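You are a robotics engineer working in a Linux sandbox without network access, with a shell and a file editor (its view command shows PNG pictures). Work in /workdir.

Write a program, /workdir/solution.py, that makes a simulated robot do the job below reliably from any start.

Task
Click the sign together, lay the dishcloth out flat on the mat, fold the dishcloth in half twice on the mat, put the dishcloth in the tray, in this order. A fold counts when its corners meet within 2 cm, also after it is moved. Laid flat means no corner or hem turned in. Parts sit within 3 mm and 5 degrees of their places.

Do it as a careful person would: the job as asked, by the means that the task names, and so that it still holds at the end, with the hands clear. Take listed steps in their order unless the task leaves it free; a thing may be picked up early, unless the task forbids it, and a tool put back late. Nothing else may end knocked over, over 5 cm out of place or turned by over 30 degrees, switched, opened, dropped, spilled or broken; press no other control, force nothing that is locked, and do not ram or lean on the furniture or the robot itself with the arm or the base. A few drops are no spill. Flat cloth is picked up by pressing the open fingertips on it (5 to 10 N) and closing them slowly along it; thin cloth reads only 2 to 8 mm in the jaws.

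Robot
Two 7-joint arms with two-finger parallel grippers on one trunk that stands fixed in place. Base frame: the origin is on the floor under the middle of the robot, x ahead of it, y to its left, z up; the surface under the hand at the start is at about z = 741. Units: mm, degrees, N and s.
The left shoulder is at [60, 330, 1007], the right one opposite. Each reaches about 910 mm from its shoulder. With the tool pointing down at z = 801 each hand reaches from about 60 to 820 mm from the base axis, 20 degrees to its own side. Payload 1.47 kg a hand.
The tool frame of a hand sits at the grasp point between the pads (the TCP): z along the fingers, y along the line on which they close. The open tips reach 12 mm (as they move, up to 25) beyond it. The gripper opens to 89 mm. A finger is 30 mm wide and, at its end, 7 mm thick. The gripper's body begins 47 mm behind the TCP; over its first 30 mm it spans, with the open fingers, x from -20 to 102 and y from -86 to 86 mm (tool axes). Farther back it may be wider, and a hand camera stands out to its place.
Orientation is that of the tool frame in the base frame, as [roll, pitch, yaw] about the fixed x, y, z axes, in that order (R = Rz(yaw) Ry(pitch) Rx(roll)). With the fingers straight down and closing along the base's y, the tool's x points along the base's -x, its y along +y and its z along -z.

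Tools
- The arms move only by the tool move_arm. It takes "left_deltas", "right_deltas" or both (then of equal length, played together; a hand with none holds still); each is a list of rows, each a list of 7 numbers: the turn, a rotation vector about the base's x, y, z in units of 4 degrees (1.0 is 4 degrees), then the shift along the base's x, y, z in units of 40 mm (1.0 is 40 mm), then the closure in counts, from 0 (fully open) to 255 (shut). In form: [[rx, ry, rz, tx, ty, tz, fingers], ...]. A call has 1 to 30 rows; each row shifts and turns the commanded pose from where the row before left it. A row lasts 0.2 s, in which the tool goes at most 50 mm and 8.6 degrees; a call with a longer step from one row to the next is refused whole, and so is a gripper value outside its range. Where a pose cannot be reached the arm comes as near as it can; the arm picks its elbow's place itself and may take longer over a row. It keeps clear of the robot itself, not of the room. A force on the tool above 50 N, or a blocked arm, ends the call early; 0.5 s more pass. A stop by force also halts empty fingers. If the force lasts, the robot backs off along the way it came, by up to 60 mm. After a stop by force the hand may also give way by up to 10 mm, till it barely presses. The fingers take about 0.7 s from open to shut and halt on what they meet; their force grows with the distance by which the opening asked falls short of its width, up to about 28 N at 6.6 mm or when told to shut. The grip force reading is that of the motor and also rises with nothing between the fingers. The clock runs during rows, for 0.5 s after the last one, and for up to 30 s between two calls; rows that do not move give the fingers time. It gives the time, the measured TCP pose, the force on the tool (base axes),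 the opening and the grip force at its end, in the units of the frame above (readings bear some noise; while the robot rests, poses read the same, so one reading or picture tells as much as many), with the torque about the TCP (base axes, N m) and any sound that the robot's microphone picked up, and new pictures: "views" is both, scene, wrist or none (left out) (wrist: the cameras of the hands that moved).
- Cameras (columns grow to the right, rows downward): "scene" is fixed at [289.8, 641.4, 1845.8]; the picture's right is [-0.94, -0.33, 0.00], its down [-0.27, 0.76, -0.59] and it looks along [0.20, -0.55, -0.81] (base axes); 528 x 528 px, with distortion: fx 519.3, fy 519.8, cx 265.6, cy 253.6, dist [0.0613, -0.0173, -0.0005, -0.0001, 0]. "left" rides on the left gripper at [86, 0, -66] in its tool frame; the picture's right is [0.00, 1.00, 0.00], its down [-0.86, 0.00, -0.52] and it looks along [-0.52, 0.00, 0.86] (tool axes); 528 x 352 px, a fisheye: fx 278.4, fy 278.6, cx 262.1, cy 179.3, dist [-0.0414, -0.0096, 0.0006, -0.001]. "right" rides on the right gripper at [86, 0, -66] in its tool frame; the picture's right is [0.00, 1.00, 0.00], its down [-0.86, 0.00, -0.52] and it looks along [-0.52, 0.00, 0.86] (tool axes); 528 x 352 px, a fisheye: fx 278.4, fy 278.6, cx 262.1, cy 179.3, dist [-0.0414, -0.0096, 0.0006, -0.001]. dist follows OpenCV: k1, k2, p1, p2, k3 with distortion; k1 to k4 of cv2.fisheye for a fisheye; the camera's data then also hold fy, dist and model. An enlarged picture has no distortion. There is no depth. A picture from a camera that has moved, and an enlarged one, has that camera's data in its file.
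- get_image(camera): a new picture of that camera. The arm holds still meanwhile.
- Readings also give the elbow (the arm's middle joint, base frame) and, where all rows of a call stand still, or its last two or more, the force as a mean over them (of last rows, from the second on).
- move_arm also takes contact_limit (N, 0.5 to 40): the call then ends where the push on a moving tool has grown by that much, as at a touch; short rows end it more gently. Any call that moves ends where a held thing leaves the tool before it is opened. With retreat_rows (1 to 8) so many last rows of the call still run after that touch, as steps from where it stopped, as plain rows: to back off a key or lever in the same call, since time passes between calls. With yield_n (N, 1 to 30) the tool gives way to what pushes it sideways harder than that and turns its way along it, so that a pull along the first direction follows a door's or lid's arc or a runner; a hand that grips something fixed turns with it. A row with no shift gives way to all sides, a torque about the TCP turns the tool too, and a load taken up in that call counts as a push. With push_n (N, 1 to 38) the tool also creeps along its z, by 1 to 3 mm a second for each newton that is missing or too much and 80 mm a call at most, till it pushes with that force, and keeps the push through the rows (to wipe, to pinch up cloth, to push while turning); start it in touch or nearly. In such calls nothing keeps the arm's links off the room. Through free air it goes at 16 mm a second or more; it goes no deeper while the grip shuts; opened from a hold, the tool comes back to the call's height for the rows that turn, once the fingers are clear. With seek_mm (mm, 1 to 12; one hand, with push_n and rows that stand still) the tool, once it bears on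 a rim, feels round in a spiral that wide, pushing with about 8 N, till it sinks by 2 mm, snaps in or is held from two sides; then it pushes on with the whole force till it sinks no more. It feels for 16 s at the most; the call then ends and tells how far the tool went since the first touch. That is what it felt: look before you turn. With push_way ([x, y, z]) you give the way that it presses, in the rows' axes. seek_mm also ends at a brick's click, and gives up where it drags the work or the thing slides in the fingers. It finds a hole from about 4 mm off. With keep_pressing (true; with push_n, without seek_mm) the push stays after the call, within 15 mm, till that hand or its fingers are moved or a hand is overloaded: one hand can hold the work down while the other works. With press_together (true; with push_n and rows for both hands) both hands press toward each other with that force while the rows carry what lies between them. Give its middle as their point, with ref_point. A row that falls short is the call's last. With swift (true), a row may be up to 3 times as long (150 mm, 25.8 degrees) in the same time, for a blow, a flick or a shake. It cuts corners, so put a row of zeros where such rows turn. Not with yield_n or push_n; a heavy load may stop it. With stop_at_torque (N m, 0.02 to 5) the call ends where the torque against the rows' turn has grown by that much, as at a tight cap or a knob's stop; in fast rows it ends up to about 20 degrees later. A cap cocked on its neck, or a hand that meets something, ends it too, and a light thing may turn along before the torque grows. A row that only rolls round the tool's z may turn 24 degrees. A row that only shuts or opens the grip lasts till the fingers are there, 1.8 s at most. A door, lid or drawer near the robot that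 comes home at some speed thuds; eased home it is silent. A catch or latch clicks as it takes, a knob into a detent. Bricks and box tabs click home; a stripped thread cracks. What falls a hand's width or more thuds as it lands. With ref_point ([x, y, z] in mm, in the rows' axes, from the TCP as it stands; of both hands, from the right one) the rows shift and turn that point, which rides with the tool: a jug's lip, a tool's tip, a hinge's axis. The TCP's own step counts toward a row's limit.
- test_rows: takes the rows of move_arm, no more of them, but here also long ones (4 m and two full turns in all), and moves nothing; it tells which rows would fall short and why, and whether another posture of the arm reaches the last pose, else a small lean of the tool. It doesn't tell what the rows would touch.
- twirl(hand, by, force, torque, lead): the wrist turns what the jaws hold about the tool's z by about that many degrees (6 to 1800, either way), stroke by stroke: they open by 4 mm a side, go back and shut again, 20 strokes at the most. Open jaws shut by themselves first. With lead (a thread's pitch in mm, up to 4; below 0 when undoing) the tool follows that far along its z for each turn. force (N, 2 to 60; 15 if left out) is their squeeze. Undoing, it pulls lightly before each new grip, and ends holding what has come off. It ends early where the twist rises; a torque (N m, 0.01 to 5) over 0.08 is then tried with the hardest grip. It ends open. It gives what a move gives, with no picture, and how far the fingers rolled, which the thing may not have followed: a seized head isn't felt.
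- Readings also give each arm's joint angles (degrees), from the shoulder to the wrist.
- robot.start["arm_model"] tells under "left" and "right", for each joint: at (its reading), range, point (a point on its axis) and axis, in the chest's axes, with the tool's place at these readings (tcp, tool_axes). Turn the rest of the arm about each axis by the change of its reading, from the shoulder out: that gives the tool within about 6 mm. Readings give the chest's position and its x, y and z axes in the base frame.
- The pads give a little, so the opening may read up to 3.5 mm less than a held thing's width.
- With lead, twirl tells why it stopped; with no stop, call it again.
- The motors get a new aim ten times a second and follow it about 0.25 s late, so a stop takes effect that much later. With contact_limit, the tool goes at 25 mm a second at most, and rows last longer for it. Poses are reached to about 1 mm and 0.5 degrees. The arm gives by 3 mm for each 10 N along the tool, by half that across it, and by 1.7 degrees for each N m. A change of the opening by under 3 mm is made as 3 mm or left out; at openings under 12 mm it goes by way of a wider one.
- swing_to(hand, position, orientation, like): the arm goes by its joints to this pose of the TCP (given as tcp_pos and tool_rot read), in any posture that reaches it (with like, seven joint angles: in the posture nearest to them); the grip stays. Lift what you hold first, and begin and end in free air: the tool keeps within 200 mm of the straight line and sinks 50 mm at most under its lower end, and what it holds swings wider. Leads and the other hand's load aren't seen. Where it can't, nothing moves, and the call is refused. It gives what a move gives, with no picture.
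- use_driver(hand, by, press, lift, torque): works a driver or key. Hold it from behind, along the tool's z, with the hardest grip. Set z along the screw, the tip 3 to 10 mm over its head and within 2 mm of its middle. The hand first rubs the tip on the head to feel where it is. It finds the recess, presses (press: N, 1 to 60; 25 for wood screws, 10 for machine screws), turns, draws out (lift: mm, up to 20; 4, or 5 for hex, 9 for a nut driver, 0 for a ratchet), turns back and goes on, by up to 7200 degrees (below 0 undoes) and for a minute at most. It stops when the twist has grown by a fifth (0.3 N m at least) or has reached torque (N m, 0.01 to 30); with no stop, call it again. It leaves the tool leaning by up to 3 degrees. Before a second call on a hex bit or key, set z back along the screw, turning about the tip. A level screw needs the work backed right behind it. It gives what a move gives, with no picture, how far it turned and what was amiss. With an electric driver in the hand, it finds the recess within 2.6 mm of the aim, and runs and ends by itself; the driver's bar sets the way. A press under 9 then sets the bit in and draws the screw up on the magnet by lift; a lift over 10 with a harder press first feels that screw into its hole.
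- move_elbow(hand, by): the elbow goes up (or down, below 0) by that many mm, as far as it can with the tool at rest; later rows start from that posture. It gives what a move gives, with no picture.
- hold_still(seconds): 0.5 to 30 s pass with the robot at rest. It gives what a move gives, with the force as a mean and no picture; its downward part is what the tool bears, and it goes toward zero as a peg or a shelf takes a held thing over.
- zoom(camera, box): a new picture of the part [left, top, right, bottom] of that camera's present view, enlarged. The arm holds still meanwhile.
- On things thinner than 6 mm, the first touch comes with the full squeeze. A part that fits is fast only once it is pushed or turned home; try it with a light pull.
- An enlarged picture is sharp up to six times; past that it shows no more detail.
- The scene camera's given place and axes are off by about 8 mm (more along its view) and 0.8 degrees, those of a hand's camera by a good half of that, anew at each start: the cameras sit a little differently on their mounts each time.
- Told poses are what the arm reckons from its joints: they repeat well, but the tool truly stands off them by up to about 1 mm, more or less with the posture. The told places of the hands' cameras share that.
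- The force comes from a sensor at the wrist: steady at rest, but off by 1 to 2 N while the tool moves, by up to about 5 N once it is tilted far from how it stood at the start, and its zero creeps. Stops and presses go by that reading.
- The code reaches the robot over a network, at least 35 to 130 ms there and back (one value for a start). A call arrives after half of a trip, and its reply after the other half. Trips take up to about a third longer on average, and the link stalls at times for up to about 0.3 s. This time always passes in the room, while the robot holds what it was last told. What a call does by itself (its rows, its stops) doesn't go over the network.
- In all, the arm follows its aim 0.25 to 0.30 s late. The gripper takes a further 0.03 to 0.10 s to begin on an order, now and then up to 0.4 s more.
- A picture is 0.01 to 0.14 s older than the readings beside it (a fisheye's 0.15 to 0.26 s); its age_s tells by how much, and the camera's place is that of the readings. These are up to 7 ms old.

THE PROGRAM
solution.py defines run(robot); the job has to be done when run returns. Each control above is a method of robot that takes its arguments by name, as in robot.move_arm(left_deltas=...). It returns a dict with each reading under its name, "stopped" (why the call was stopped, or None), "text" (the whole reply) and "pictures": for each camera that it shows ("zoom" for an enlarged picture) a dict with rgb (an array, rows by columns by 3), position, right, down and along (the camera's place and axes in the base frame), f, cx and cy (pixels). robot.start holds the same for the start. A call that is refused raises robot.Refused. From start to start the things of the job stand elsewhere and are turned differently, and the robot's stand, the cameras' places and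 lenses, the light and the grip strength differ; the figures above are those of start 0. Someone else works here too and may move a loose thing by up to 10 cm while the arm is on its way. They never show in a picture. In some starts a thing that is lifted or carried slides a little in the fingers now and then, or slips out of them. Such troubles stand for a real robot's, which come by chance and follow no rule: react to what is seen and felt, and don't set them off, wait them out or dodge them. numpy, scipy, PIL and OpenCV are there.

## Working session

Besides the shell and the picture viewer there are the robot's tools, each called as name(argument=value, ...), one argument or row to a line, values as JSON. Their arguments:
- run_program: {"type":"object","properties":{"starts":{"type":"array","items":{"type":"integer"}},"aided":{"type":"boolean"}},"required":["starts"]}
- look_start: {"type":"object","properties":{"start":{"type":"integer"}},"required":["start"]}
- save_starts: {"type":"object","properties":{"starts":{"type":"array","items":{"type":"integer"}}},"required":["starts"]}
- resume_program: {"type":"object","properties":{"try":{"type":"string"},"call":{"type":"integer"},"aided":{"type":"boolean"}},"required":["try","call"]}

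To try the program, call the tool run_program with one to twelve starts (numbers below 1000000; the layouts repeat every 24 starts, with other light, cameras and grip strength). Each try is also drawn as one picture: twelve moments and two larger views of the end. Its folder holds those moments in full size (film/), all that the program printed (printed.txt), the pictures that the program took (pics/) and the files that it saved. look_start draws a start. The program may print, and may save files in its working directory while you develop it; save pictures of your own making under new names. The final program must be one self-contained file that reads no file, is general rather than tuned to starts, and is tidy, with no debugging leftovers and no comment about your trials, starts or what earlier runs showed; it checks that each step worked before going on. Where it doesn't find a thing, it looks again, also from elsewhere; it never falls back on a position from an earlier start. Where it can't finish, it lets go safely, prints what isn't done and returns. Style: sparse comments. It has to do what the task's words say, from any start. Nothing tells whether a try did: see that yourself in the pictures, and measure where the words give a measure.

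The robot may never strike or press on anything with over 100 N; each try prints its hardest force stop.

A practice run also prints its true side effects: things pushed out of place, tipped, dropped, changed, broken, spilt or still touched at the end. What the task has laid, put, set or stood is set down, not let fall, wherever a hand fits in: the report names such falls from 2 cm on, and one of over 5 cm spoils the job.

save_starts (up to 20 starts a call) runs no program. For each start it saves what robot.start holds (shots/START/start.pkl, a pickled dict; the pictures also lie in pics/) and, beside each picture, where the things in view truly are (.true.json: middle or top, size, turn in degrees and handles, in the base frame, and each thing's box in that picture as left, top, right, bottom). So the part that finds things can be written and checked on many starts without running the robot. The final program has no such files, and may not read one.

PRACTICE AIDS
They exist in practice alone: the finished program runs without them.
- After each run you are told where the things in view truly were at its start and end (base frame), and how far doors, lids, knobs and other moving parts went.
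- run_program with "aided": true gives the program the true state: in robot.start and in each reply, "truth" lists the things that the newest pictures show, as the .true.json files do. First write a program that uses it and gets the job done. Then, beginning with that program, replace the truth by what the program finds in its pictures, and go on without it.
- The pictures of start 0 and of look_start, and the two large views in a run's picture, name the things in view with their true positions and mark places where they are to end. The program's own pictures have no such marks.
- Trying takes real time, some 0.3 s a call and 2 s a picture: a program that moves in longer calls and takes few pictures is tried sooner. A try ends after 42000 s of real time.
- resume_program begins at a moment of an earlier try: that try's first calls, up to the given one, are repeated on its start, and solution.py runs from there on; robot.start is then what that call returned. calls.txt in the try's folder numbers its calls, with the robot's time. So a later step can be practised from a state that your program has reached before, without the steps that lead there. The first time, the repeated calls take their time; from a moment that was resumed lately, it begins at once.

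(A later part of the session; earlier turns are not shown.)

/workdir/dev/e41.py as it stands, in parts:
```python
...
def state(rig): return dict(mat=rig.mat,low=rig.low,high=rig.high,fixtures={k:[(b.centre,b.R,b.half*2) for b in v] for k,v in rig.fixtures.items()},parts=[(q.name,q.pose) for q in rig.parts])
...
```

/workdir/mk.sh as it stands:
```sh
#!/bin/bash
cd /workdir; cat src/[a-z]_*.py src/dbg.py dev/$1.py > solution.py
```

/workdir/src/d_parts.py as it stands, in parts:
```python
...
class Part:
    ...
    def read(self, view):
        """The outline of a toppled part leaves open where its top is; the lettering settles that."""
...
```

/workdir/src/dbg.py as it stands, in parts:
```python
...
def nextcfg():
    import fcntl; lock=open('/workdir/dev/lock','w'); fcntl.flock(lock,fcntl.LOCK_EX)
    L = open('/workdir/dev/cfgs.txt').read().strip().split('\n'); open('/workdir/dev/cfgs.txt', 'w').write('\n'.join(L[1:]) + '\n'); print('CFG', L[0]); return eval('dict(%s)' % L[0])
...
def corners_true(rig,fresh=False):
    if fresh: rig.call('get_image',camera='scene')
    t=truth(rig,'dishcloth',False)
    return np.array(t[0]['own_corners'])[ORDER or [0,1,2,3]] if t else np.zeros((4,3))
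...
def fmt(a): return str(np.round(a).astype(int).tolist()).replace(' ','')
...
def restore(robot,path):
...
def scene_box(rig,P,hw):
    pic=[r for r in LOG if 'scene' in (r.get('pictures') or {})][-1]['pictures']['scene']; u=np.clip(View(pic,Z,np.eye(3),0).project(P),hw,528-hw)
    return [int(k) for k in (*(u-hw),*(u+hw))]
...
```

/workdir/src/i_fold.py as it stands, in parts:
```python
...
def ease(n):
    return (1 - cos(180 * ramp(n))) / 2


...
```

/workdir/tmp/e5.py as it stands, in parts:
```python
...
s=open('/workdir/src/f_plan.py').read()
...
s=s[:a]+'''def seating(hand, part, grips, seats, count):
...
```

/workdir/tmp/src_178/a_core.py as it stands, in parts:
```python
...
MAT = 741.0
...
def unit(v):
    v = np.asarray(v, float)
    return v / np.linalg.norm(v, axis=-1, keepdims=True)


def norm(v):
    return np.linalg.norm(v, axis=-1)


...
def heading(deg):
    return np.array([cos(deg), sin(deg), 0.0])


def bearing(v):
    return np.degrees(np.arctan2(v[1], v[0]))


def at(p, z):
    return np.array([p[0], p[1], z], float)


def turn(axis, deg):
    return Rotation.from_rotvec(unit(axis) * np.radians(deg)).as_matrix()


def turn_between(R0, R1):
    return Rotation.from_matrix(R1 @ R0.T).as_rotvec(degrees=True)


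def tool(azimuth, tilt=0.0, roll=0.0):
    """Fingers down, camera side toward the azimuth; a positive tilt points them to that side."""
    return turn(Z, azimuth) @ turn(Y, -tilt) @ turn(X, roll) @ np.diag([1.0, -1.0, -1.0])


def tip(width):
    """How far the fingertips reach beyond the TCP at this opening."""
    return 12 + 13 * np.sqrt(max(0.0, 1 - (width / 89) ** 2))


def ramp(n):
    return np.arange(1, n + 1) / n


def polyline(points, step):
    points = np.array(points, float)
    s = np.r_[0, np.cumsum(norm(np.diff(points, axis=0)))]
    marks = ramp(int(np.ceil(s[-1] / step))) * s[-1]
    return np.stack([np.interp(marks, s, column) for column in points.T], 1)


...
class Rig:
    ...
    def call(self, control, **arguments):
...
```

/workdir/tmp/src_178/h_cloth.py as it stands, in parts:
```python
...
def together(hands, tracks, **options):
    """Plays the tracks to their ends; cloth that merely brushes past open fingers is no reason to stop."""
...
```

```bash
cd /workdir; sed -n 408,420p runs/187_start259/calls.txt | tr '\n' ';'; grep -n "#dbg" src/i_fold.py | cut -c1-170; grep -n "def polyline" -A8 src/*.py; grep -n "    def play" -A32 src/a_core.py | head -60
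cat > dev/e79.py <<'E'
def run(robot):
    global QUIET
    QUIET=False; c=nextcfg()
    rig=restore(robot,'/workdir/runs/187_start259/state.pkl'); hands=rig.hands
    for h in hands: h.opening=0
    a,b=rig.left.p,rig.right.p; middle=at((a+b)/2,MAT); along=unit(at(a-b,0)); place=rig.mat[0]+(30,50,0); yaw=88; way=heading(yaw+90); goal=place+way*70; twist=yaw-bearing(along)
    lay=polyline(c['lay']+[(-3,11),(-2,10)],16); back,hang=c['lay'][0]; top=goal+way*back
    def show(tag):
        C=corners_true(rig,True); m=at((rig.left.p+rig.right.p)/2,MAT); print(tag,fmt([(m-goal)@way,rig.left.p[2]-MAT-tip(0)]),fmt((C-m)@np.array([way,along,Z]).T))
    def go(cs): together(hands,[[(q+turn(Z,twist*t)@(p-middle),turn(Z,twist*t)@R,None) for q,t in cs] for p,R in starts])
    starts=[(at(h.p,MAT+tip(50)),tool(bearing(h.R[:,0])+180)) for h in hands]
    print([fmt(turn_between(h.R,s[1])) for h,s in zip(hands,starts)],tip(50),tip(0))
    A=[(middle+Z*hang*t,0) for t in ramp(12)]; B=[(middle+(top-middle)*t+Z*hang,t) for t in (*ease(14),1,1,1)]; L=[(goal+way*d+Z*z,1) for d,z in (*lay,(0,7))]
    if c.get('steps'):
        show('pinched'); go(A); show('up'); go(B); show('top')
        rig.call('zoom',camera='scene',box=scene_box(rig,at(rig.left.p,780),60))
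        for i in range(0,len(L),2): go(L[i:i+2]); show('lay')
    else: go(A+B+L); show('down')
E
./mk.sh e79; printf 'lay=[(-181,151),(-166,131),(-91,101)],steps=1\nlay=[(-181,151),(-166,131),(-91,101)]\n' > dev/cfgs.txt
```

```text
408 618.7 s swing_to;409 620.3 s move_arm;410 621.6 s move_arm;411 623.8 s move_arm;412 625.4 s move_arm;413 633.4 s move_arm;414 640.2 s move_arm;415 643.9 s move_arm;416 645.7 s move_arm;417 647.4 s move_arm;418 650.6 s swing_to;419 651.8 s move_arm;420 655.0 s swing_to;46:        dbg2('level', np.round(levers))  #dbg
57:    dbg2('pinch', [float(hand.width) for hand in hands])  #dbg
77:    dbg2('held', [float(h.width) for h in hands])  #dbg
93:        dbg2('miss %.1f roll %.2f' % (miss, roll), hand.p, load)  #dbg
101:    w = float(hand.width)  #dbg
103:    dbg('scoop', w, float(hand.width))  #dbg
125:    dbg('far', hand.side, round(float(stub.match), 2), stub.yaw, fmt(stub.end(1) - place))  #dbg
143:    QUIETLY(laid, rig, 'top %.0f' % pull, np.cross(Z, along), along)  #dbg
149:        QUIETLY(laid, rig, {id(rows[0]): 'down', id(rows[14]): 'open'}.get(id(phase[0]), 'brushed'), np.cross(Z, along), along)  #dbg
217:    dbg2('way', stance.cost.round(1), stance.track[-1][1][:, 2], 'heading %.0f' % bearing(stance.track[-9][0] - p))  #dbg
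220:    laid(rig, 's', np.cross(outward, Z), -outward)  #dbg
222:    QUIETLY(laid, rig, 'c', np.cross(outward, Z), -outward)  #dbg
src/a_core.py:85:def polyline(points, step):
src/a_core.py-86-    points = np.array(points, float)
src/a_core.py-87-    s = np.r_[0, np.cumsum(norm(np.diff(points, axis=0)))]
src/a_core.py-88-    marks = ramp(int(np.ceil(s[-1] / step))) * s[-1]
src/a_core.py-89-    return np.stack([np.interp(marks, s, column) for column in points.T], 1)
src/a_core.py-90-
src/a_core.py-91-
src/a_core.py-92-class Box:
src/a_core.py-93-    def __init__(self, centre, R, size):
243:    def play(self, tracks, **options):
244-        """Runs (position, orientation, opening) rows for each hand; None keeps a value. Returns why it stopped."""
245-        for first in range(0, len(next(iter(tracks.values()))), 30):
246-            before = {hand: (hand.aim_p, hand.aim_R) for hand in tracks}
247-            rows = {hand.side + "_deltas": [hand.row(*pose) for pose in track[first:first + 30]]
248-                    for hand, track in tracks.items()}
249-            try:
250-                stopped = self.call("move_arm", views="none", **rows, **options)["stopped"]
251-            except Failed:
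252-                for hand, aim in before.items():
253-                    hand.aim_p, hand.aim_R = aim
254-                raise
255-            self.rows_played = first + next((int(n) for n in re.findall(r"in row (\d+)", stopped or "")), 30)
256-            for hand in tracks:
257-                if stopped or "push_n" in options:
258-                    hand.aim_p = hand.p
259-                if stopped and norm(turn_between(hand.R, hand.aim_R)) > 1.5:
260-                    hand.aim_R = hand.R
261-            if stopped:
262-                return stopped
263-        return None
264-
265-    def clearance(self, balls, ignore=(), floor=True):
266-        """Least gap between each set of spheres and the room."""
267-        gap = balls[..., 2] - TABLE if floor else np.full(balls.shape[:-1], 999.0)
268-        loose = [part.boxes() for part in self.parts if part not in ignore and not part.holder]
269-        for box in itertools.chain([self.trunk], *self.fixtures.values(), *loose):
270-            gap = np.minimum(gap, box.distance(balls[..., :3]))
271-        return (gap - balls[..., 3]).min(-1)
272-
273-
274-class Hand:
275-    def __init__(self, rig, side):
--
306:    def play(self, track, **options):
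307-        return self.rig.play({self: track}, **options)
308-
309-    def line(self, p=None, R=None, opening=None, step=25.0, rows=None):
310-        p = self.aim_p if p is None else np.array(p, float)
311-        spin = np.zeros(3) if R is None else turn_between(self.aim_R, R)
312-        rows = rows or int(max(1, np.ceil(norm(p - self.aim_p) / step), np.ceil(norm(spin) / 6)))
313-        return [(self.aim_p + (p - self.aim_p) * t,
314-                 Rotation.from_rotvec(spin * t, degrees=True).as_matrix() @ self.aim_R, opening) for t in ramp(rows)]
315-
316-    def move(self, p=None, R=None, opening=None, step=25.0, rest=0):
317-        """A straight move through free air, which has to arrive; it sinks slowly, since a stop takes effect late."""
318-        p, R = self.aim_p if p is None else p, self.aim_R if R is None else R
319-        step = min(step, 8 / max(0.01, -unit(p - self.aim_p + 1e-9)[2]))
320-        for _ in range(2):
321-            stopped = self.play(self.line(p, R, opening, step) + [(None, None, None)] * rest)
322-            if stopped:
323-                break
324-            if norm(self.p - p) < 3 and norm(turn_between(self.R, R)) < 2:
325-                return
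326-            self.aim_p, self.aim_R = self.p, self.R
327-        raise Failed(f"the {self.side} hand did not arrive: {stopped or 'out of reach'}")
328-
329-    def grip(self, opening):
330-        if opening != self.opening:
331-            self.play([(None, None, opening)] + [(None, None, None)] * (2 if opening == 0 else 0))
```

resume_program(
  try="187_start259",
  call=413,
  aided=true,
)

```text
start 259: the program crashed; ended at 634 s after 4 calls; force stops 0; side effects: show towel is still touched; picture: runs/188_start259/film.png
truly, at the start (base frame, mm): card frame middle [669.0, -75.0, 768.0], turned -85.0 degrees; offer card middle [709.0, 313.0, 778.0], turned -87.0 degrees; header clip middle [718.0, 443.0, 755.0], turned -23.0 degrees; sign post middle [704.0, 47.0, 749.0], turned 46.0 degrees; sign post middle [780.0, -97.0, 749.0], turned -25.0 degrees; dishcloth middle [473.0, 459.0, 740.0], its own corners [[259.0, 562.0, 708.0], [298.0, 286.0, 741.0], [694.0, 361.0, 741.0], [638.0, 637.0, 741.0]], 100% lying open; mat top [490.0, 50.0, 741.0], turned -90.0 degrees; show tray top [551.0, -321.0, 744.0], turned -99.0 degrees; card block middle [707.0, 313.0, 750.0], turned -87.0 degrees; tray middle [551.0, -321.0, 771.0], turned -99.0 degrees; sign foot middle [715.0, 150.0, 752.0], turned -90.0 degrees
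truly, at the end (base frame, mm): card frame middle [715.0, 150.0, 842.0], turned -91.0 degrees; offer card middle [714.0, 150.0, 860.0], turned -91.0 degrees; header clip middle [714.0, 151.0, 895.0], turned -90.0 degrees; sign post middle [715.0, 182.0, 790.0], turned -178.0 degrees; sign post middle [715.0, 118.0, 790.0], turned 144.0 degrees; dishcloth middle [497.0, 72.0, 744.0], its own corners [[369.0, -133.0, 742.0], [607.0, -133.0, 742.0], [616.0, 267.0, 742.0], [388.0, 269.0, 742.0]], 89% lying open; show tray top [551.0, -321.0, 744.0], turned -99.0 degrees; tray middle [551.0, -321.0, 771.0], turned -99.0 degrees; card block middle [707.0, 313.0, 750.0], turned -87.0 degrees; sign foot middle [715.0, 150.0, 752.0], turned -90.0 degrees; leaflet middle [909.0, 150.0, 873.0], turned -90.0 degrees
CFG lay=[(-181,151),(-166,131),(-91,101)],steps=1
['[0,0,-180]', '[0,0,-180]'] 22.754569966049417 25.0
pinched [-43,1] [[116,-201,1],[-122,-197,1],[-117,203,1],[111,201,1]]
Traceback (most recent call last):
  File "solution.py", line 2799, in run
    show('pinched'); go(A); show('up'); go(B); show('top')
                     ~~^^^
  File "solution.py", line 2794, in go
    def go(cs): together(hands,[[(q+turn(Z,twist*t)@(p-middle),turn(Z,twist*t)@R,None) for q,t in cs] for p,R in starts])
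                ~~~~~~~~^^^^^^^^^^^^^^^^^^^^^^^^^^^^^^^^^^^^^^^^^^^^^^^^^^^^^^^^^^^^^^^^^^^^^^^^^^^^^^^^^^^^^^^^^^^^^^^^^
  File "solution.py", line 2137, in together
    stopped = rig.play(dict(zip(hands, tracks)), **options)
  File "solution.py", line 250, in play
    stopped = self.call("move_arm", views="none", **rows, **options)["stopped"]
              ~~~~~~~~~^^^^^^^^^^^^^^^^^^^^^^^^^^^^^^^^^^^^^^^^^^^^^
  File "solution.py", line 2640, in _logged
    r = _call(self, control, **a); LOG.append(r)
  File "solution.py", line 227, in call
    raise Failed(f"{control} was refused: {why}") from None
<run_path>.Failed: move_arm was refused: row 1 steps farther than a row can; nothing moved
```

resume_program(
  try="187_start259",
  call=413,
  aided=true,
)

```text
start 259: the program crashed; ended at 634 s after 3 calls; force stops 0; side effects: show towel is still touched; picture: runs/189_start259/film.png
truly, at the start (base frame, mm): card frame middle [669.0, -75.0, 768.0], turned -85.0 degrees; offer card middle [709.0, 313.0, 778.0], turned -87.0 degrees; header clip middle [718.0, 443.0, 755.0], turned -23.0 degrees; sign post middle [704.0, 47.0, 749.0], turned 46.0 degrees; sign post middle [780.0, -97.0, 749.0], turned -25.0 degrees; dishcloth middle [473.0, 459.0, 740.0], its own corners [[259.0, 562.0, 708.0], [298.0, 286.0, 741.0], [694.0, 361.0, 741.0], [638.0, 637.0, 741.0]], 100% lying open; mat top [490.0, 50.0, 741.0], turned -90.0 degrees; show tray top [551.0, -321.0, 744.0], turned -99.0 degrees; card block middle [707.0, 313.0, 750.0], turned -87.0 degrees; tray middle [551.0, -321.0, 771.0], turned -99.0 degrees; sign foot middle [715.0, 150.0, 752.0], turned -90.0 degrees
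truly, at the end (base frame, mm): card frame middle [715.0, 150.0, 842.0], turned -91.0 degrees; offer card middle [714.0, 150.0, 860.0], turned -91.0 degrees; header clip middle [714.0, 151.0, 895.0], turned -90.0 degrees; sign post middle [715.0, 182.0, 790.0], turned -178.0 degrees; sign post middle [715.0, 118.0, 790.0], turned 144.0 degrees; dishcloth middle [497.0, 72.0, 744.0], its own corners [[369.0, -133.0, 742.0], [607.0, -133.0, 742.0], [616.0, 267.0, 742.0], [388.0, 269.0, 742.0]], 89% lying open; show tray top [551.0, -321.0, 744.0], turned -99.0 degrees; tray middle [551.0, -321.0, 771.0], turned -99.0 degrees; card block middle [707.0, 313.0, 750.0], turned -87.0 degrees; sign foot middle [715.0, 150.0, 752.0], turned -90.0 degrees; leaflet middle [909.0, 150.0, 873.0], turned -90.0 degrees
CFG lay=[(-181,151),(-166,131),(-91,101)]
['[0,0,-180]', '[0,0,-180]'] 22.754569966049417 25.0
Traceback (most recent call last):
  File "solution.py", line 2802, in run
    else: go(A+B+L); show('down')
          ~~^^^^^^^
  File "solution.py", line 2794, in go
    def go(cs): together(hands,[[(q+turn(Z,twist*t)@(p-middle),turn(Z,twist*t)@R,None) for q,t in cs] for p,R in starts])
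                ~~~~~~~~^^^^^^^^^^^^^^^^^^^^^^^^^^^^^^^^^^^^^^^^^^^^^^^^^^^^^^^^^^^^^^^^^^^^^^^^^^^^^^^^^^^^^^^^^^^^^^^^^
  File "solution.py", line 2137, in together
    stopped = rig.play(dict(zip(hands, tracks)), **options)
  File "solution.py", line 250, in play
    stopped = self.call("move_arm", views="none", **rows, **options)["stopped"]
              ~~~~~~~~~^^^^^^^^^^^^^^^^^^^^^^^^^^^^^^^^^^^^^^^^^^^^^
  File "solution.py", line 2640, in _logged
    r = _call(self, control, **a); LOG.append(r)
  File "solution.py", line 227, in call
    raise Failed(f"{control} was refused: {why}") from None
<run_path>.Failed: move_arm was refused: row 1 steps farther than a row can; nothing moved
```

```bash
cd /workdir; sed -i 's/tool(bearing(h.R\[:,0\])+180)/tool(bearing(h.R[:,0]))/' dev/e79.py; ./mk.sh e79; printf 'lay=[(-181,151),(-166,131),(-91,101)],steps=1\nlay=[(-181,151),(-166,131),(-91,101)]\n' > dev/cfgs.txt
```

```text
(no output)
```

resume_program(
  try="187_start259",
  call=413,
  aided=true,
)

```text
start 259: the program ran to its end; ended at 650 s after 24 calls; force stops 0; side effects: show towel is still touched; picture: runs/190_start259/film.png
truly, at the start (base frame, mm): card frame middle [669.0, -75.0, 768.0], turned -85.0 degrees; offer card middle [709.0, 313.0, 778.0], turned -87.0 degrees; header clip middle [718.0, 443.0, 755.0], turned -23.0 degrees; sign post middle [704.0, 47.0, 749.0], turned 46.0 degrees; sign post middle [780.0, -97.0, 749.0], turned -25.0 degrees; dishcloth middle [473.0, 459.0, 740.0], its own corners [[259.0, 562.0, 708.0], [298.0, 286.0, 741.0], [694.0, 361.0, 741.0], [638.0, 637.0, 741.0]], 100% lying open; mat top [490.0, 50.0, 741.0], turned -90.0 degrees; show tray top [551.0, -321.0, 744.0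], turned -99.0 degrees; card block middle [707.0, 313.0, 750.0], turned -87.0 degrees; tray middle [551.0, -321.0, 771.0], turned -99.0 degrees; sign foot middle [715.0, 150.0, 752.0], turned -90.0 degrees
truly, at the end (base frame, mm): card frame middle [715.0, 150.0, 842.0], turned -91.0 degrees; offer card middle [714.0, 150.0, 860.0], turned -91.0 degrees; header clip middle [714.0, 151.0, 895.0], turned -90.0 degrees; sign post middle [715.0, 182.0, 790.0], turned -178.0 degrees; sign post middle [715.0, 118.0, 790.0], turned 144.0 degrees; dishcloth middle [500.0, 106.0, 744.0], its own corners [[561.0, -99.0, 742.0], [565.0, -96.0, 744.0], [575.0, 303.0, 741.0], [508.0, 279.0, 742.0]], 50% lying open; mat top [490.0, 50.0, 741.0], turned -90.0 degrees; show tray top [551.0, -321.0, 744.0], turned -99.0 degrees; card block middle [707.0, 313.0, 750.0], turned -87.0 degrees; tray middle [551.0, -321.0, 771.0], turned -99.0 degrees; sign foot middle [715.0, 150.0, 752.0], turned -90.0 degrees
CFG lay=[(-181,151),(-166,131),(-91,101)],steps=1
['[0,0,0]', '[0,0,0]'] 22.754569966049417 25.0
pinched [-43,1] [[116,-201,1],[-122,-197,1],[-117,203,1],[111,201,1]]
up [-41,144] [[-5,-200,22],[-9,-195,22],[-3,203,23],[24,177,51]]
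top [-179,144] [[5,-200,22],[-5,-195,21],[-4,203,23],[24,177,51]]
lay [-159,123] [[11,-200,1],[2,-189,1],[-9,199,2],[18,177,29]]
lay [-130,111] [[-29,-198,4],[-28,-192,1],[-37,203,0],[26,171,14]]
lay [-101,99] [[-47,-200,1],[-56,-198,1],[-60,203,0],[25,170,2]]
lay [-76,81] [[-67,-198,1],[-76,-196,1],[-79,201,0],[14,171,1]]
lay [-54,59] [[-87,-199,1],[-96,-197,2],[-99,201,0],[-11,174,1]]
lay [-33,37] [[-101,-199,1],[-111,-197,2],[-113,201,0],[-33,174,1]]
lay [-11,15] [[-111,-200,1],[-121,-198,2],[-119,201,0],[-46,173,1]]
lay [1,4] [[-118,-200,1],[-122,-196,3],[-118,203,0],[-52,177,1]]
```

resume_program(
  try="187_start259",
  call=413,
  aided=true,
)

```text
start 259: the program ran to its end; ended at 644 s after 5 calls; force stops 0; side effects: show towel is still touched; picture: runs/191_start259/film.png
truly, at the start (base frame, mm): card frame middle [669.0, -75.0, 768.0], turned -85.0 degrees; offer card middle [709.0, 313.0, 778.0], turned -87.0 degrees; header clip middle [718.0, 443.0, 755.0], turned -23.0 degrees; sign post middle [704.0, 47.0, 749.0], turned 46.0 degrees; sign post middle [780.0, -97.0, 749.0], turned -25.0 degrees; dishcloth middle [473.0, 459.0, 740.0], its own corners [[259.0, 562.0, 708.0], [298.0, 286.0, 741.0], [694.0, 361.0, 741.0], [638.0, 637.0, 741.0]], 100% lying open; mat top [490.0, 50.0, 741.0], turned -90.0 degrees; show tray top [551.0, -321.0, 744.0], turned -99.0 degrees; card block middle [707.0, 313.0, 750.0], turned -87.0 degrees; tray middle [551.0, -321.0, 771.0], turned -99.0 degrees; sign foot middle [715.0, 150.0, 752.0], turned -90.0 degrees
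truly, at the end (base frame, mm): card frame middle [715.0, 150.0, 842.0], turned -91.0 degrees; offer card middle [714.0, 150.0, 860.0], turned -91.0 degrees; header clip middle [714.0, 151.0, 895.0], turned -90.0 degrees; sign post middle [715.0, 182.0, 790.0], turned -178.0 degrees; sign post middle [715.0, 118.0, 790.0], turned 144.0 degrees; dishcloth middle [500.0, 106.0, 744.0], its own corners [[560.0, -98.0, 743.0], [565.0, -97.0, 744.0], [576.0, 303.0, 741.0], [519.0, 302.0, 741.0]], 51% lying open; mat top [490.0, 50.0, 741.0], turned -90.0 degrees; show tray top [551.0, -321.0, 744.0], turned -99.0 degrees; card block middle [707.0, 313.0, 750.0], turned -87.0 degrees; tray middle [551.0, -321.0, 771.0], turned -99.0 degrees; sign foot middle [715.0, 150.0, 752.0], turned -90.0 degrees
CFG lay=[(-181,151),(-166,131),(-91,101)]
['[0,0,0]', '[0,0,0]'] 22.754569966049417 25.0
down [0,3] [[-117,-198,2],[-122,-197,3],[-119,203,0],[-62,201,0]]
```

```bash
cd /workdir; rm -f tmp/a.png; cp $(ls runs/190_start259/pics/*zoom.png | head -1) tmp/a.png
```

```text
(no output)
```

View /workdir/tmp/a.png

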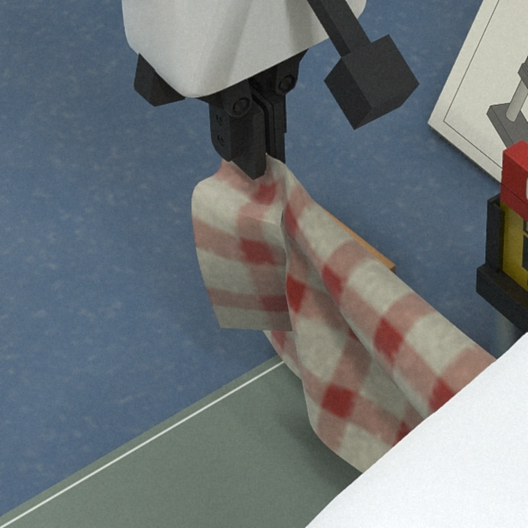

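```bash
cd /workdir; python3 - <<'E'
s=open('dev/e79.py').read()
s=s[:s.index("    if c.get('steps')")]+'''    go(A); show('up')
    base=[h.aim_p for h in hands]
    def rel(tag,ds,**o):
        together(hands,[[(p+along*h.sign*s/2+Z*z+way*x,None,None) for s,x,z in ds] for h,p in zip(hands,base)],**o); show(tag); print('   ',[(float(h.width),fmt(h.force*10)) for h in hands])
    for k in c['do']:
        if k[0]=='s': rel(k,[(float(k[1:])*t,0,0) for t in ramp(3)])
        if k[0]=='z': rel(k,[(0,0,z*float(k[1:])) for z in (1,0,1,0,1,0)])
        if k[0]=='x': rel(k,[(0,z*float(k[1:])/2,0) for z in (1,-1,1,-1,1,0)])
    if c.get('fin'): go(B+L); show('down')
'''
open('dev/e79.py','w').write(s)
E
./mk.sh e79; L='lay=[(-181,151),(-166,131),(-91,101)]'; printf "$L,do=['s3','s6','s9','s12','s0'],fin=1\n$L,do=['z20','z35','x30','x45','s-30','s0'],fin=1\n" > dev/cfgs.txt
```

```text
(no output)
```

resume_program(
  try="187_start259",
  call=413,
  aided=true,
)

```text
start 259: the program ran to its end; ended at 651 s after 17 calls; force stops 0; side effects: show towel is still touched; picture: runs/192_start259/film.png
truly, at the start (base frame, mm): card frame middle [669.0, -75.0, 768.0], turned -85.0 degrees; offer card middle [709.0, 313.0, 778.0], turned -87.0 degrees; header clip middle [718.0, 443.0, 755.0], turned -23.0 degrees; sign post middle [704.0, 47.0, 749.0], turned 46.0 degrees; sign post middle [780.0, -97.0, 749.0], turned -25.0 degrees; dishcloth middle [473.0, 459.0, 740.0], its own corners [[259.0, 562.0, 708.0], [298.0, 286.0, 741.0], [694.0, 361.0, 741.0], [638.0, 637.0, 741.0]], 100% lying open; mat top [490.0, 50.0, 741.0], turned -90.0 degrees; show tray top [551.0, -321.0, 744.0], turned -99.0 degrees; card block middle [707.0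, 313.0, 750.0], turned -87.0 degrees; tray middle [551.0, -321.0, 771.0], turned -99.0 degrees; sign foot middle [715.0, 150.0, 752.0], turned -90.0 degrees
truly, at the end (base frame, mm): card frame middle [715.0, 150.0, 842.0], turned -91.0 degrees; offer card middle [714.0, 150.0, 860.0], turned -91.0 degrees; header clip middle [714.0, 151.0, 895.0], turned -90.0 degrees; sign post middle [715.0, 182.0, 790.0], turned -178.0 degrees; sign post middle [715.0, 118.0, 790.0], turned 144.0 degrees; dishcloth middle [500.0, 106.0, 745.0], its own corners [[560.0, -100.0, 743.0], [565.0, -95.0, 744.0], [575.0, 304.0, 741.0], [519.0, 300.0, 741.0]], 50% lying open; mat top [490.0, 50.0, 741.0], turned -90.0 degrees; show tray top [551.0, -321.0, 744.0], turned -99.0 degrees; card block middle [707.0, 313.0, 750.0], turned -87.0 degrees; tray middle [551.0, -321.0, 771.0], turned -99.0 degrees; sign foot middle [715.0, 150.0, 752.0], turned -90.0 degrees
CFG lay=[(-181,151),(-166,131),(-91,101)],do=['s3','s6','s9','s12','s0'],fin=1
['[0,0,0]', '[0,0,0]'] 22.754569966049417 25.0
up [-42,145] [[0,-201,23],[-6,-195,22],[-1,203,24],[26,176,52]]
s3 [-42,144] [[2,-199,22],[-9,-194,21],[-6,202,24],[28,175,51]]
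    [(2.3, '[2,-10,-6]'), (2.3, '[-3,9,-3]')]
s6 [-42,144] [[1,-201,22],[-8,-194,22],[-9,203,26],[25,175,50]]
    [(2.3, '[4,-24,-4]'), (2.3, '[-1,20,-1]')]
s9 [-42,144] [[1,-201,22],[-2,-194,23],[-11,203,27],[24,176,49]]
    [(2.3, '[1,-35,-1]'), (2.3, '[1,30,2]')]
s12 [-41,144] [[1,-201,22],[-4,-194,24],[-12,202,27],[26,176,48]]
    [(2.3, '[0,-47,-4]'), (2.3, '[0,42,-1]')]
s0 [-42,144] [[6,-201,22],[-5,-196,22],[2,202,24],[34,174,52]]
    [(2.3, '[3,0,-4]'), (2.3, '[-3,1,3]')]
down [1,3] [[-118,-200,2],[-122,-195,3],[-118,204,0],[-63,199,0]]
```

resume_program(
  try="187_start259",
  call=413,
  aided=true,
)

```text
start 259: the program ran to its end; ended at 655 s after 19 calls; force stops 0; side effects: show towel is still touched; picture: runs/193_start259/film.png
truly, at the start (base frame, mm): card frame middle [669.0, -75.0, 768.0], turned -85.0 degrees; offer card middle [709.0, 313.0, 778.0], turned -87.0 degrees; header clip middle [718.0, 443.0, 755.0], turned -23.0 degrees; sign post middle [704.0, 47.0, 749.0], turned 46.0 degrees; sign post middle [780.0, -97.0, 749.0], turned -25.0 degrees; dishcloth middle [473.0, 459.0, 740.0], its own corners [[259.0, 562.0, 708.0], [298.0, 286.0, 741.0], [694.0, 361.0, 741.0], [638.0, 637.0, 741.0]], 100% lying open; mat top [490.0, 50.0, 741.0], turned -90.0 degrees; show tray top [551.0, -321.0, 744.0], turned -99.0 degrees; card block middle [707.0, 313.0, 750.0], turned -87.0 degrees; tray middle [551.0, -321.0, 771.0], turned -99.0 degrees; sign foot middle [715.0, 150.0, 752.0], turned -90.0 degrees
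truly, at the end (base frame, mm): card frame middle [715.0, 150.0, 842.0], turned -91.0 degrees; offer card middle [714.0, 150.0, 860.0], turned -91.0 degrees; header clip middle [714.0, 151.0, 895.0], turned -90.0 degrees; sign post middle [715.0, 182.0, 790.0], turned -178.0 degrees; sign post middle [715.0, 118.0, 790.0], turned 144.0 degrees; dishcloth middle [501.0, 106.0, 744.0], its own corners [[560.0, -100.0, 743.0], [565.0, -96.0, 744.0], [575.0, 304.0, 741.0], [519.0, 300.0, 741.0]], 50% lying open; mat top [490.0, 50.0, 741.0], turned -90.0 degrees; show tray top [551.0, -321.0, 744.0], turned -99.0 degrees; card block middle [707.0, 313.0, 750.0], turned -87.0 degrees; tray middle [551.0, -321.0, 771.0], turned -99.0 degrees; sign foot middle [715.0, 150.0, 752.0], turned -90.0 degrees
CFG lay=[(-181,151),(-166,131),(-91,101)],do=['z20','z35','x30','x45','s-30','s0'],fin=1
['[0,0,0]', '[0,0,0]'] 22.754569966049417 25.0
up [-41,145] [[-7,-199,22],[-9,-195,22],[0,204,24],[23,176,52]]
z20 [-41,144] [[5,-201,23],[-5,-196,22],[-5,203,23],[23,176,50]]
    [(2.3, '[0,-4,-3]'), (2.3, '[-2,-2,3]')]
z35 [-41,145] [[3,-201,22],[-6,-195,21],[-4,204,24],[24,177,50]]
    [(2.3, '[1,-2,-3]'), (2.3, '[0,0,0]')]
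x30 [-42,144] [[-6,-201,22],[-12,-196,22],[-6,202,23],[16,176,48]]
    [(2.3, '[3,-1,-5]'), (2.3, '[-1,-2,3]')]
x45 [-42,144] [[-15,-201,23],[-19,-196,22],[-9,202,23],[22,174,47]]
    [(2.3, '[1,0,-7]'), (2.3, '[-3,-5,2]')]
s-30 [-41,144] [[20,-198,28],[-3,-191,26],[8,201,26],[46,165,56]]
    [(2.3, '[3,2,-3]'), (2.3, '[-3,-7,-1]')]
s0 [-41,144] [[2,-201,23],[-11,-195,22],[-2,203,23],[26,177,50]]
    [(2.3, '[2,-7,-3]'), (2.3, '[-2,2,0]')]
down [1,3] [[-118,-200,2],[-123,-196,3],[-119,204,0],[-63,199,0]]
```

```bash
cd /workdir; cd tmp; rm -f a.png; cat rect2.py; python3 rect2.py 187 -1; cat c5.py
```

```text
from lib import *
import sys
run=sys.argv[1]; which=[int(k) for k in sys.argv[2].split(',')]; ims=[]
for k in which:
  for d in sorted(glob.glob('/workdir/runs/%s_start*'%run)):
    f=sorted(glob.glob(d+'/pics/*zoom.png'))[k]
    v=picview(f,np.zeros(6)); r,g,b=np.log(cv2.GaussianBlur(v.rgb,(0,0),1)+4).transpose(2,0,1); red=(r-g)>np.percentile(r-g,10)+0.4
    m=largest(cv2.morphologyEx(np.uint8(red),cv2.MORPH_CLOSE,np.ones((75,75))))
    P=v.onto(np.argwhere(m)[:,::-1],752); c=P.mean(0); S=2.0
    (_,_,a)=cv2.minAreaRect(np.float32(P[::7,:2])); a=wrap(a,90); A=turn(Z,a)
    us,vs=np.meshgrid(95-np.arange(190*S)/S,125-np.arange(64*S)/S,indexing='ij')
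    Q=np.dstack([us,vs,us*0])@A.T+at(c,755 if k==-1 else 748)
    im=cv2.remap(v.rgb,np.float32(v.project(Q)),None,cv2.INTER_CUBIC).clip(0,255); im=(255*(im/255)**.75).astype(np.uint8).copy()
    cv2.line(im,(5,372),(5+int(20*S),372),(0,0,255),3); cv2.putText(im,d.split('start')[-1],(5,20),0,.7,(255,0,255),2); ims.append(im)
save('a.png',ims,12,1536)
import sys,glob,numpy as np
for r in sys.argv[1:]:
  for d in sorted(glob.glob('/workdir/runs/%s_start*'%r)):
    try: L=[l.split()[1:] for l in open(d+'/log.txt')]
    except OSError: continue
    g=lambda k,n=None:[w for w in L if w and w[0]==k and (n is None or len(w)==n)]
    def t(f):
        try: return f()
        except (IndexError,ValueError,SyntaxError): return '-'
    F=lambda a:str(a).replace(' ','')
    lay=lambda k:[w for w in g(k,3) if w[2][0]=='y'][-1]
    Q=[w for w in g('quarter') if 'SPREAD' in w]; T=[w for w in g('tray') if 'SPREAD' in w]
    print(d.split('start')[-1],t(lambda:''.join(g('CFG')[0][1:]).replace('=','')),'sh',t(lambda:g('shear')[-1][1]),t(lambda:''.join(g('pinch')[-1][1:])),t(lambda:''.join([w for w in g('strip') if 'yaw' in w][-1][-2:])),t(lambda:g('far')[-1][1][0]),'p'+t(lambda:g('top')[-1][1]),'sc',' '.join('%.0f/%.0f'%(float(w[1]),float(w[2])) for w in g('scoop')),
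      'O',t(lambda:F(eval(lay('open')[1])[2])),'drag',t(lambda:int(lay('brushed')[2][1:])-int(lay('open')[2][1:])),'Q',t(lambda:F(eval(Q[0][-3])[1:])),t(lambda:Q[0][-1]),'>',t(lambda:Q[-1][-3]),t(lambda:Q[-1][-1]),'T',t(lambda:T[0][-3]),t(lambda:T[0][-1]),'ov',*[w[1] for w in g('over')],t(lambda:T[-1][-3]),t(lambda:T[-1][-1]),t(lambda:T[-1][1]))
```

View /workdir/tmp/a.png

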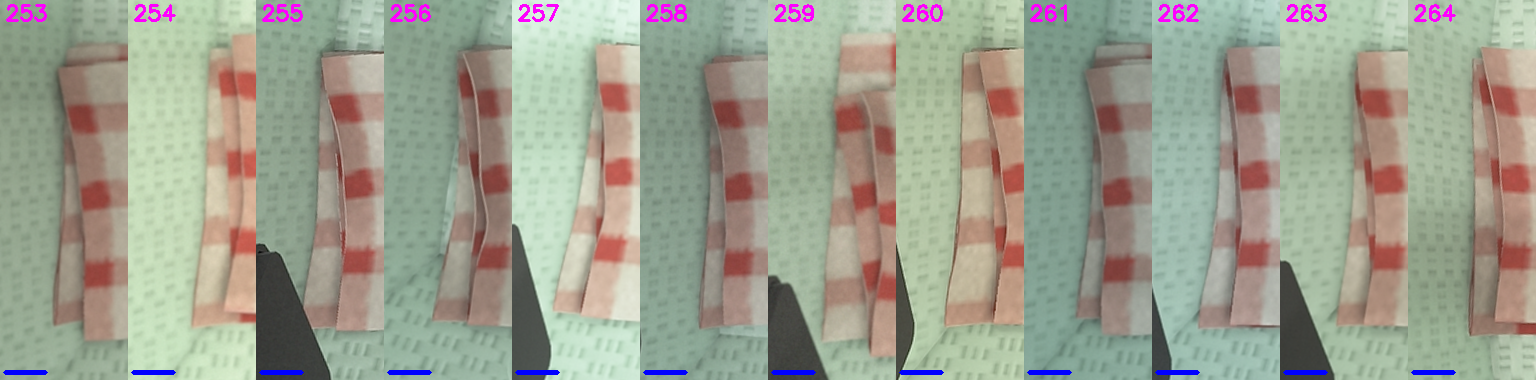

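```bash
cd /workdir; cat > tmp/bias.py <<'E'
import glob,numpy as np
D=[]
for r in (176,180,181,187):
  for d in sorted(glob.glob('runs/%d_start*'%r)):
    L=[l.split()[1:] for l in open(d+'/log.txt')]
    T=[np.array(eval(w[-3])) for w in L if w and w[0]=='tray' and 'SPREAD' in w]; Q=[np.array(eval(w[-3])) for w in L if w and w[0]=='quarter' and 'SPREAD' in w]
    top=[w for w in L if w and w[0]=='top']; far=[w for w in L if w and w[0]=='far']; way=[w for w in L if w and w[0]=='way']
    ty=[float(w[w.index('yaw')+1]) for w in L if w and w[0] in('tray','quarter') and 'SPREAD' in w]; tr=[float(w[-1]) for w in L if w[:2]==['tray','sure']]
    if len(T)<2 or np.abs(T[-1]).max()>25: continue
    D.append((Q[-1],T[0],T[-1]))
    print(d[5:],far[-1][1][0],'p',top[-1][1],'hd',way[-1][-1],'yaw',ty[0],ty[-2],'tray',tr[-1],'| Q',Q[-1][1:,:2].ravel(),'T0',T[0][1:,:2].ravel(),'T1',T[-1][1:,:2].ravel(),'z',T[-1][2,2]-T[-1][0,2])
D=np.array(D,float); print(len(D)); print(D.mean(0).round(1).reshape(3,9)); print(D.std(0).round(1).reshape(3,9))
def sp(A):
    A=np.concatenate([A,A[:,:1]*0],1); return np.linalg.norm(A[:,:,None]-A[:,None],axis=-1).max((1,2))
for k in range(3):
  for da in (0,-2,-4):
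    print(k,da,[ (dl,sp(D[:,k]+np.array([[0,0,0],[da,dl,0],[da,dl,0]])).mean().round(1).item(),np.sort(sp(D[:,k]+np.array([[0,0,0],[da,dl,0],[da,dl,0]])))[-3:].round().tolist()) for dl in (-2,0,2)])
E
python3 tmp/bias.py
```

```text
176_start72 r p 0 hd -81 yaw 106.0 102.0 tray 9.5 | Q [ 7  5 10  1] T0 [  4  -1  -6 -11] T1 [ 5  1 -6 -9] z 9
176_start73 l p 17 hd -91 yaw 95.0 90.0 tray -1.0 | Q [-1  5 -1  1] T0 [ 3  0  0 -4] T1 [2 0 4 0] z 9
176_start74 r p 61 hd -84 yaw 102.0 98.0 tray -3.0 | Q [5 5 0 3] T0 [ 3 -1 -2 -5] T1 [ 4  1 -2  2] z 10
176_start76 r p 2 hd -93 yaw 92.0 90.0 tray -3.0 | Q [1 3 0 6] T0 [  2  -4 -15 -17] T1 [  2  -2 -13 -11] z 3
176_start77 r p 0 hd -81 yaw 105.0 102.0 tray 9.5 | Q [ 1 -1 -5  0] T0 [ 3 -3 -6 -5] T1 [ 3 -3 -6 -4] z 6
176_start78 l p 0 hd -90 yaw 95.0 90.0 tray 0.0 | Q [ 4  3  4 -1] T0 [ 3 -3  1 -5] T1 [ 3 -3  1 -4] z 11
176_start79 r p 25 hd -86 yaw 98.0 90.0 tray -5.0 | Q [2 1 0 6] T0 [ 2 -2  0 -2] T1 [ 1 -1 -1 -1] z 15
176_start80 r p 0 hd -88 yaw 98.0 90.0 tray 2.5 | Q [2 2 0 5] T0 [ 4  0 -1 -3] T1 [ 5 -1  0 -4] z 13
176_start82 r p 0 hd -88 yaw 96.0 90.0 tray -1.0 | Q [4 4 5 1] T0 [ 5 -2  3 -4] T1 [ 5 -2  3 -4] z 12
176_start85 r p 16 hd -84 yaw 102.0 96.0 tray 6.0 | Q [ 2  5 -1  4] T0 [ 8  0  4 -3] T1 [ 8  0  5 -1] z 12
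176_start89 l p 2 hd -94 yaw 90.0 82.0 tray -9.5 | Q [2 8 3 3] T0 [ 3  1 -1 -4] T1 [ 3  0  4 -1] z 9
176_start90 l p 0 hd -88 yaw 98.0 96.0 tray 2.0 | Q [ 1  3  1 -1] T0 [  1  -6  -5 -12] T1 [ 1 -4  6  2] z 9
180_start241 l p 29 hd -91 yaw 95.0 90.0 tray -1.0 | Q [3 5 3 1] T0 [ 2 -2 -2 -6] T1 [ 3 -2 -1 -5] z 9
180_start243 r p 37 hd -87 yaw 98.0 90.0 tray -11.5 | Q [ 2  4 -3  5] T0 [5 0 2 1] T1 [4 1 1 2] z 12
180_start244 r p 1 hd -92 yaw 94.0 88.0 tray -2.0 | Q [ 2  8 -1  7] T0 [ 3  1 -4 -7] T1 [ 3  2 -5 -5] z 15
180_start245 r p 0 hd -81 yaw 105.0 105.0 tray 9.5 | Q [4 2 3 5] T0 [ 4 -3  1 -5] T1 [ 4 -1  1 -3] z 16
180_start246 l p 1 hd -90 yaw 96.0 94.0 tray 0.0 | Q [1 8 3 3] T0 [-1  0 -1 -2] T1 [-2  1 -1 -1] z 15
180_start247 r p 35 hd -86 yaw 98.0 95.0 tray -5.0 | Q [ 0 -3 11 -8] T0 [-3 -5  1 -7] T1 [-3 -2  0 -4] z 8
180_start248 r p 0 hd -88 yaw 98.0 94.0 tray 2.0 | Q [6 6 4 1] T0 [  5  -1  -2 -11] T1 [ 6  0 -1 -7] z 13
180_start249 r p 9 hd -85 yaw 100.0 96.0 tray 0.0 | Q [-2  1 -4  5] T0 [ 5  0 -2 -2] T1 [5 1 1 1] z 10
180_start250 r p 0 hd -87 yaw 92.0 90.0 tray -0.5 | Q [ 0 12 11 26] T0 [-7 -1  4 25] T1 [-7 -2  3 21] z 15
180_start251 l p 9 hd -83 yaw 100.0 96.0 tray -3.5 | Q [0 7 2 5] T0 [ 3 -1  1 -3] T1 [4 2 8 4] z 5
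180_start252 r p 23 hd -92 yaw 90.0 90.0 tray -3.5 | Q [ 0  1 -2  2] T0 [ -3   1 -11  -9] T1 [ -3   1 -10  -7] z 12
181_start242 r p 60 hd -85 yaw 101.0 96.0 tray -3.5 | Q [ 9  4  8 -1] T0 [ 9 -3  6 -4] T1 [ 9 -3  6 -4] z 11
181_start249 r p 3 hd -85 yaw 99.0 98.0 tray -0.5 | Q [ 4  1 -7 -6] T0 [ 5 -1 -3 -3] T1 [ 5  0 -2  2] z 10
181_start250 r p 0 hd -87 yaw 98.0 90.0 tray -0.5 | Q [3 4 1 4] T0 [ 3 -3 -2 -5] T1 [ 3 -2 -2 -3] z 10
187_start253 r p 33 hd -84 yaw 102.0 96.0 tray 6.0 | Q [3 5 0 4] T0 [ 8  0  2 -4] T1 [ 9  0 11  3] z 14
187_start254 r p 0 hd -84 yaw 102.0 94.0 tray 6.0 | Q [1 3 2 0] T0 [  3  -4  -8 -11] T1 [  4  -4  -8 -11] z 5
187_start255 l p 3 hd -94 yaw 90.0 84.0 tray -13.5 | Q [ 2  2  4 -1] T0 [ 5 -3  2 -4] T1 [ 5 -1  3  0] z 10
187_start256 r p 8 hd -85 yaw 100.0 98.0 tray -8.0 | Q [ 4  4  5 -1] T0 [ 4  1  2 -4] T1 [ 4  1  2 -4] z 14
187_start257 l p 8 hd -94 yaw 90.0 82.0 tray -9.5 | Q [2 7 1 1] T0 [ 3 -1  1  1] T1 [ 2 -1  0  1] z 11
187_start258 l p 0 hd -88 yaw 98.0 96.0 tray 2.0 | Q [-3  5 -1  3] T0 [-2 -2 -4 -4] T1 [-1 -1  3  3] z 11
187_start260 r p 3 hd -90 yaw 92.0 90.0 tray -3.0 | Q [3 0 6 0] T0 [  1 -12  -1 -10] T1 [ 2 -8  0 -7] z 4
187_start261 r p 0 hd -86 yaw 98.0 92.0 tray -1.0 | Q [3 0 3 1] T0 [ 8 -1  2 -9] T1 [ 8  1 12  3] z 16
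187_start262 r p 8 hd -88 yaw 96.0 90.0 tray -8.0 | Q [2 2 0 1] T0 [ 3 -1 -2 -7] T1 [ 3  0 -2 -3] z 10
187_start263 r p 4 hd -95 yaw 88.0 85.0 tray -13.5 | Q [5 1 1 2] T0 [ 6  0 -2 -4] T1 [ 7  1 -2 -1] z 7
187_start264 r p 0 hd -81 yaw 105.0 100.0 tray 9.5 | Q [3 3 1 1] T0 [ 3 -2 -4 -7] T1 [ 3 -2 -4 -6] z 12
37
[[-0.5 -4.3 -1.4  2.4  3.6  0.9  1.8  2.4  9.1]
 [-2.  -4.8 -2.5  3.1 -1.7  1.5 -1.4 -4.8  9.6]
 [-2.1 -4.2 -4.5  3.2 -0.9  1.2  0.2 -1.8  6.1]]
[[1.2 1.6 0.5 2.3 2.9 0.7 4.  5.  2.1]
 [1.2 1.6 1.7 3.2 2.4 0.6 4.1 6.1 3.8]
 [1.3 1.7 2.3 3.3 2.  1.  5.1 5.4 4.1]]
0 0 [(-2, 13.1, [16.0, 17.0, 33.0]), (0, 14.0, [17.0, 17.0, 35.0]), (2, 15.1, [17.0, 17.0, 37.0])]
0 -2 [(-2, 12.9, [15.0, 16.0, 33.0]), (0, 13.8, [15.0, 16.0, 35.0]), (2, 14.9, [16.0, 16.0, 36.0])]
0 -4 [(-2, 13.1, [15.0, 15.0, 32.0]), (0, 13.9, [15.0, 16.0, 34.0]), (2, 15.0, [17.0, 17.0, 36.0])]
1 0 [(-2, 15.0, [21.0, 25.0, 32.0]), (0, 14.7, [20.0, 23.0, 34.0]), (2, 14.8, [19.0, 22.0, 36.0])]
1 -2 [(-2, 15.1, [21.0, 26.0, 31.0]), (0, 14.7, [20.0, 25.0, 33.0]), (2, 14.7, [19.0, 23.0, 35.0])]
1 -4 [(-2, 15.5, [21.0, 27.0, 31.0]), (0, 15.1, [20.0, 26.0, 33.0]), (2, 15.1, [20.0, 25.0, 35.0])]
2 0 [(-2, 13.8, [21.0, 22.0, 32.0]), (0, 13.9, [21.0, 23.0, 33.0]), (2, 14.3, [22.0, 24.0, 35.0])]
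2 -2 [(-2, 13.5, [20.0, 21.0, 31.0]), (0, 13.6, [20.0, 22.0, 33.0]), (2, 14.0, [21.0, 22.0, 35.0])]
2 -4 [(-2, 13.6, [20.0, 21.0, 31.0]), (0, 13.7, [20.0, 21.0, 33.0]), (2, 14.1, [20.0, 21.0, 35.0])]
```

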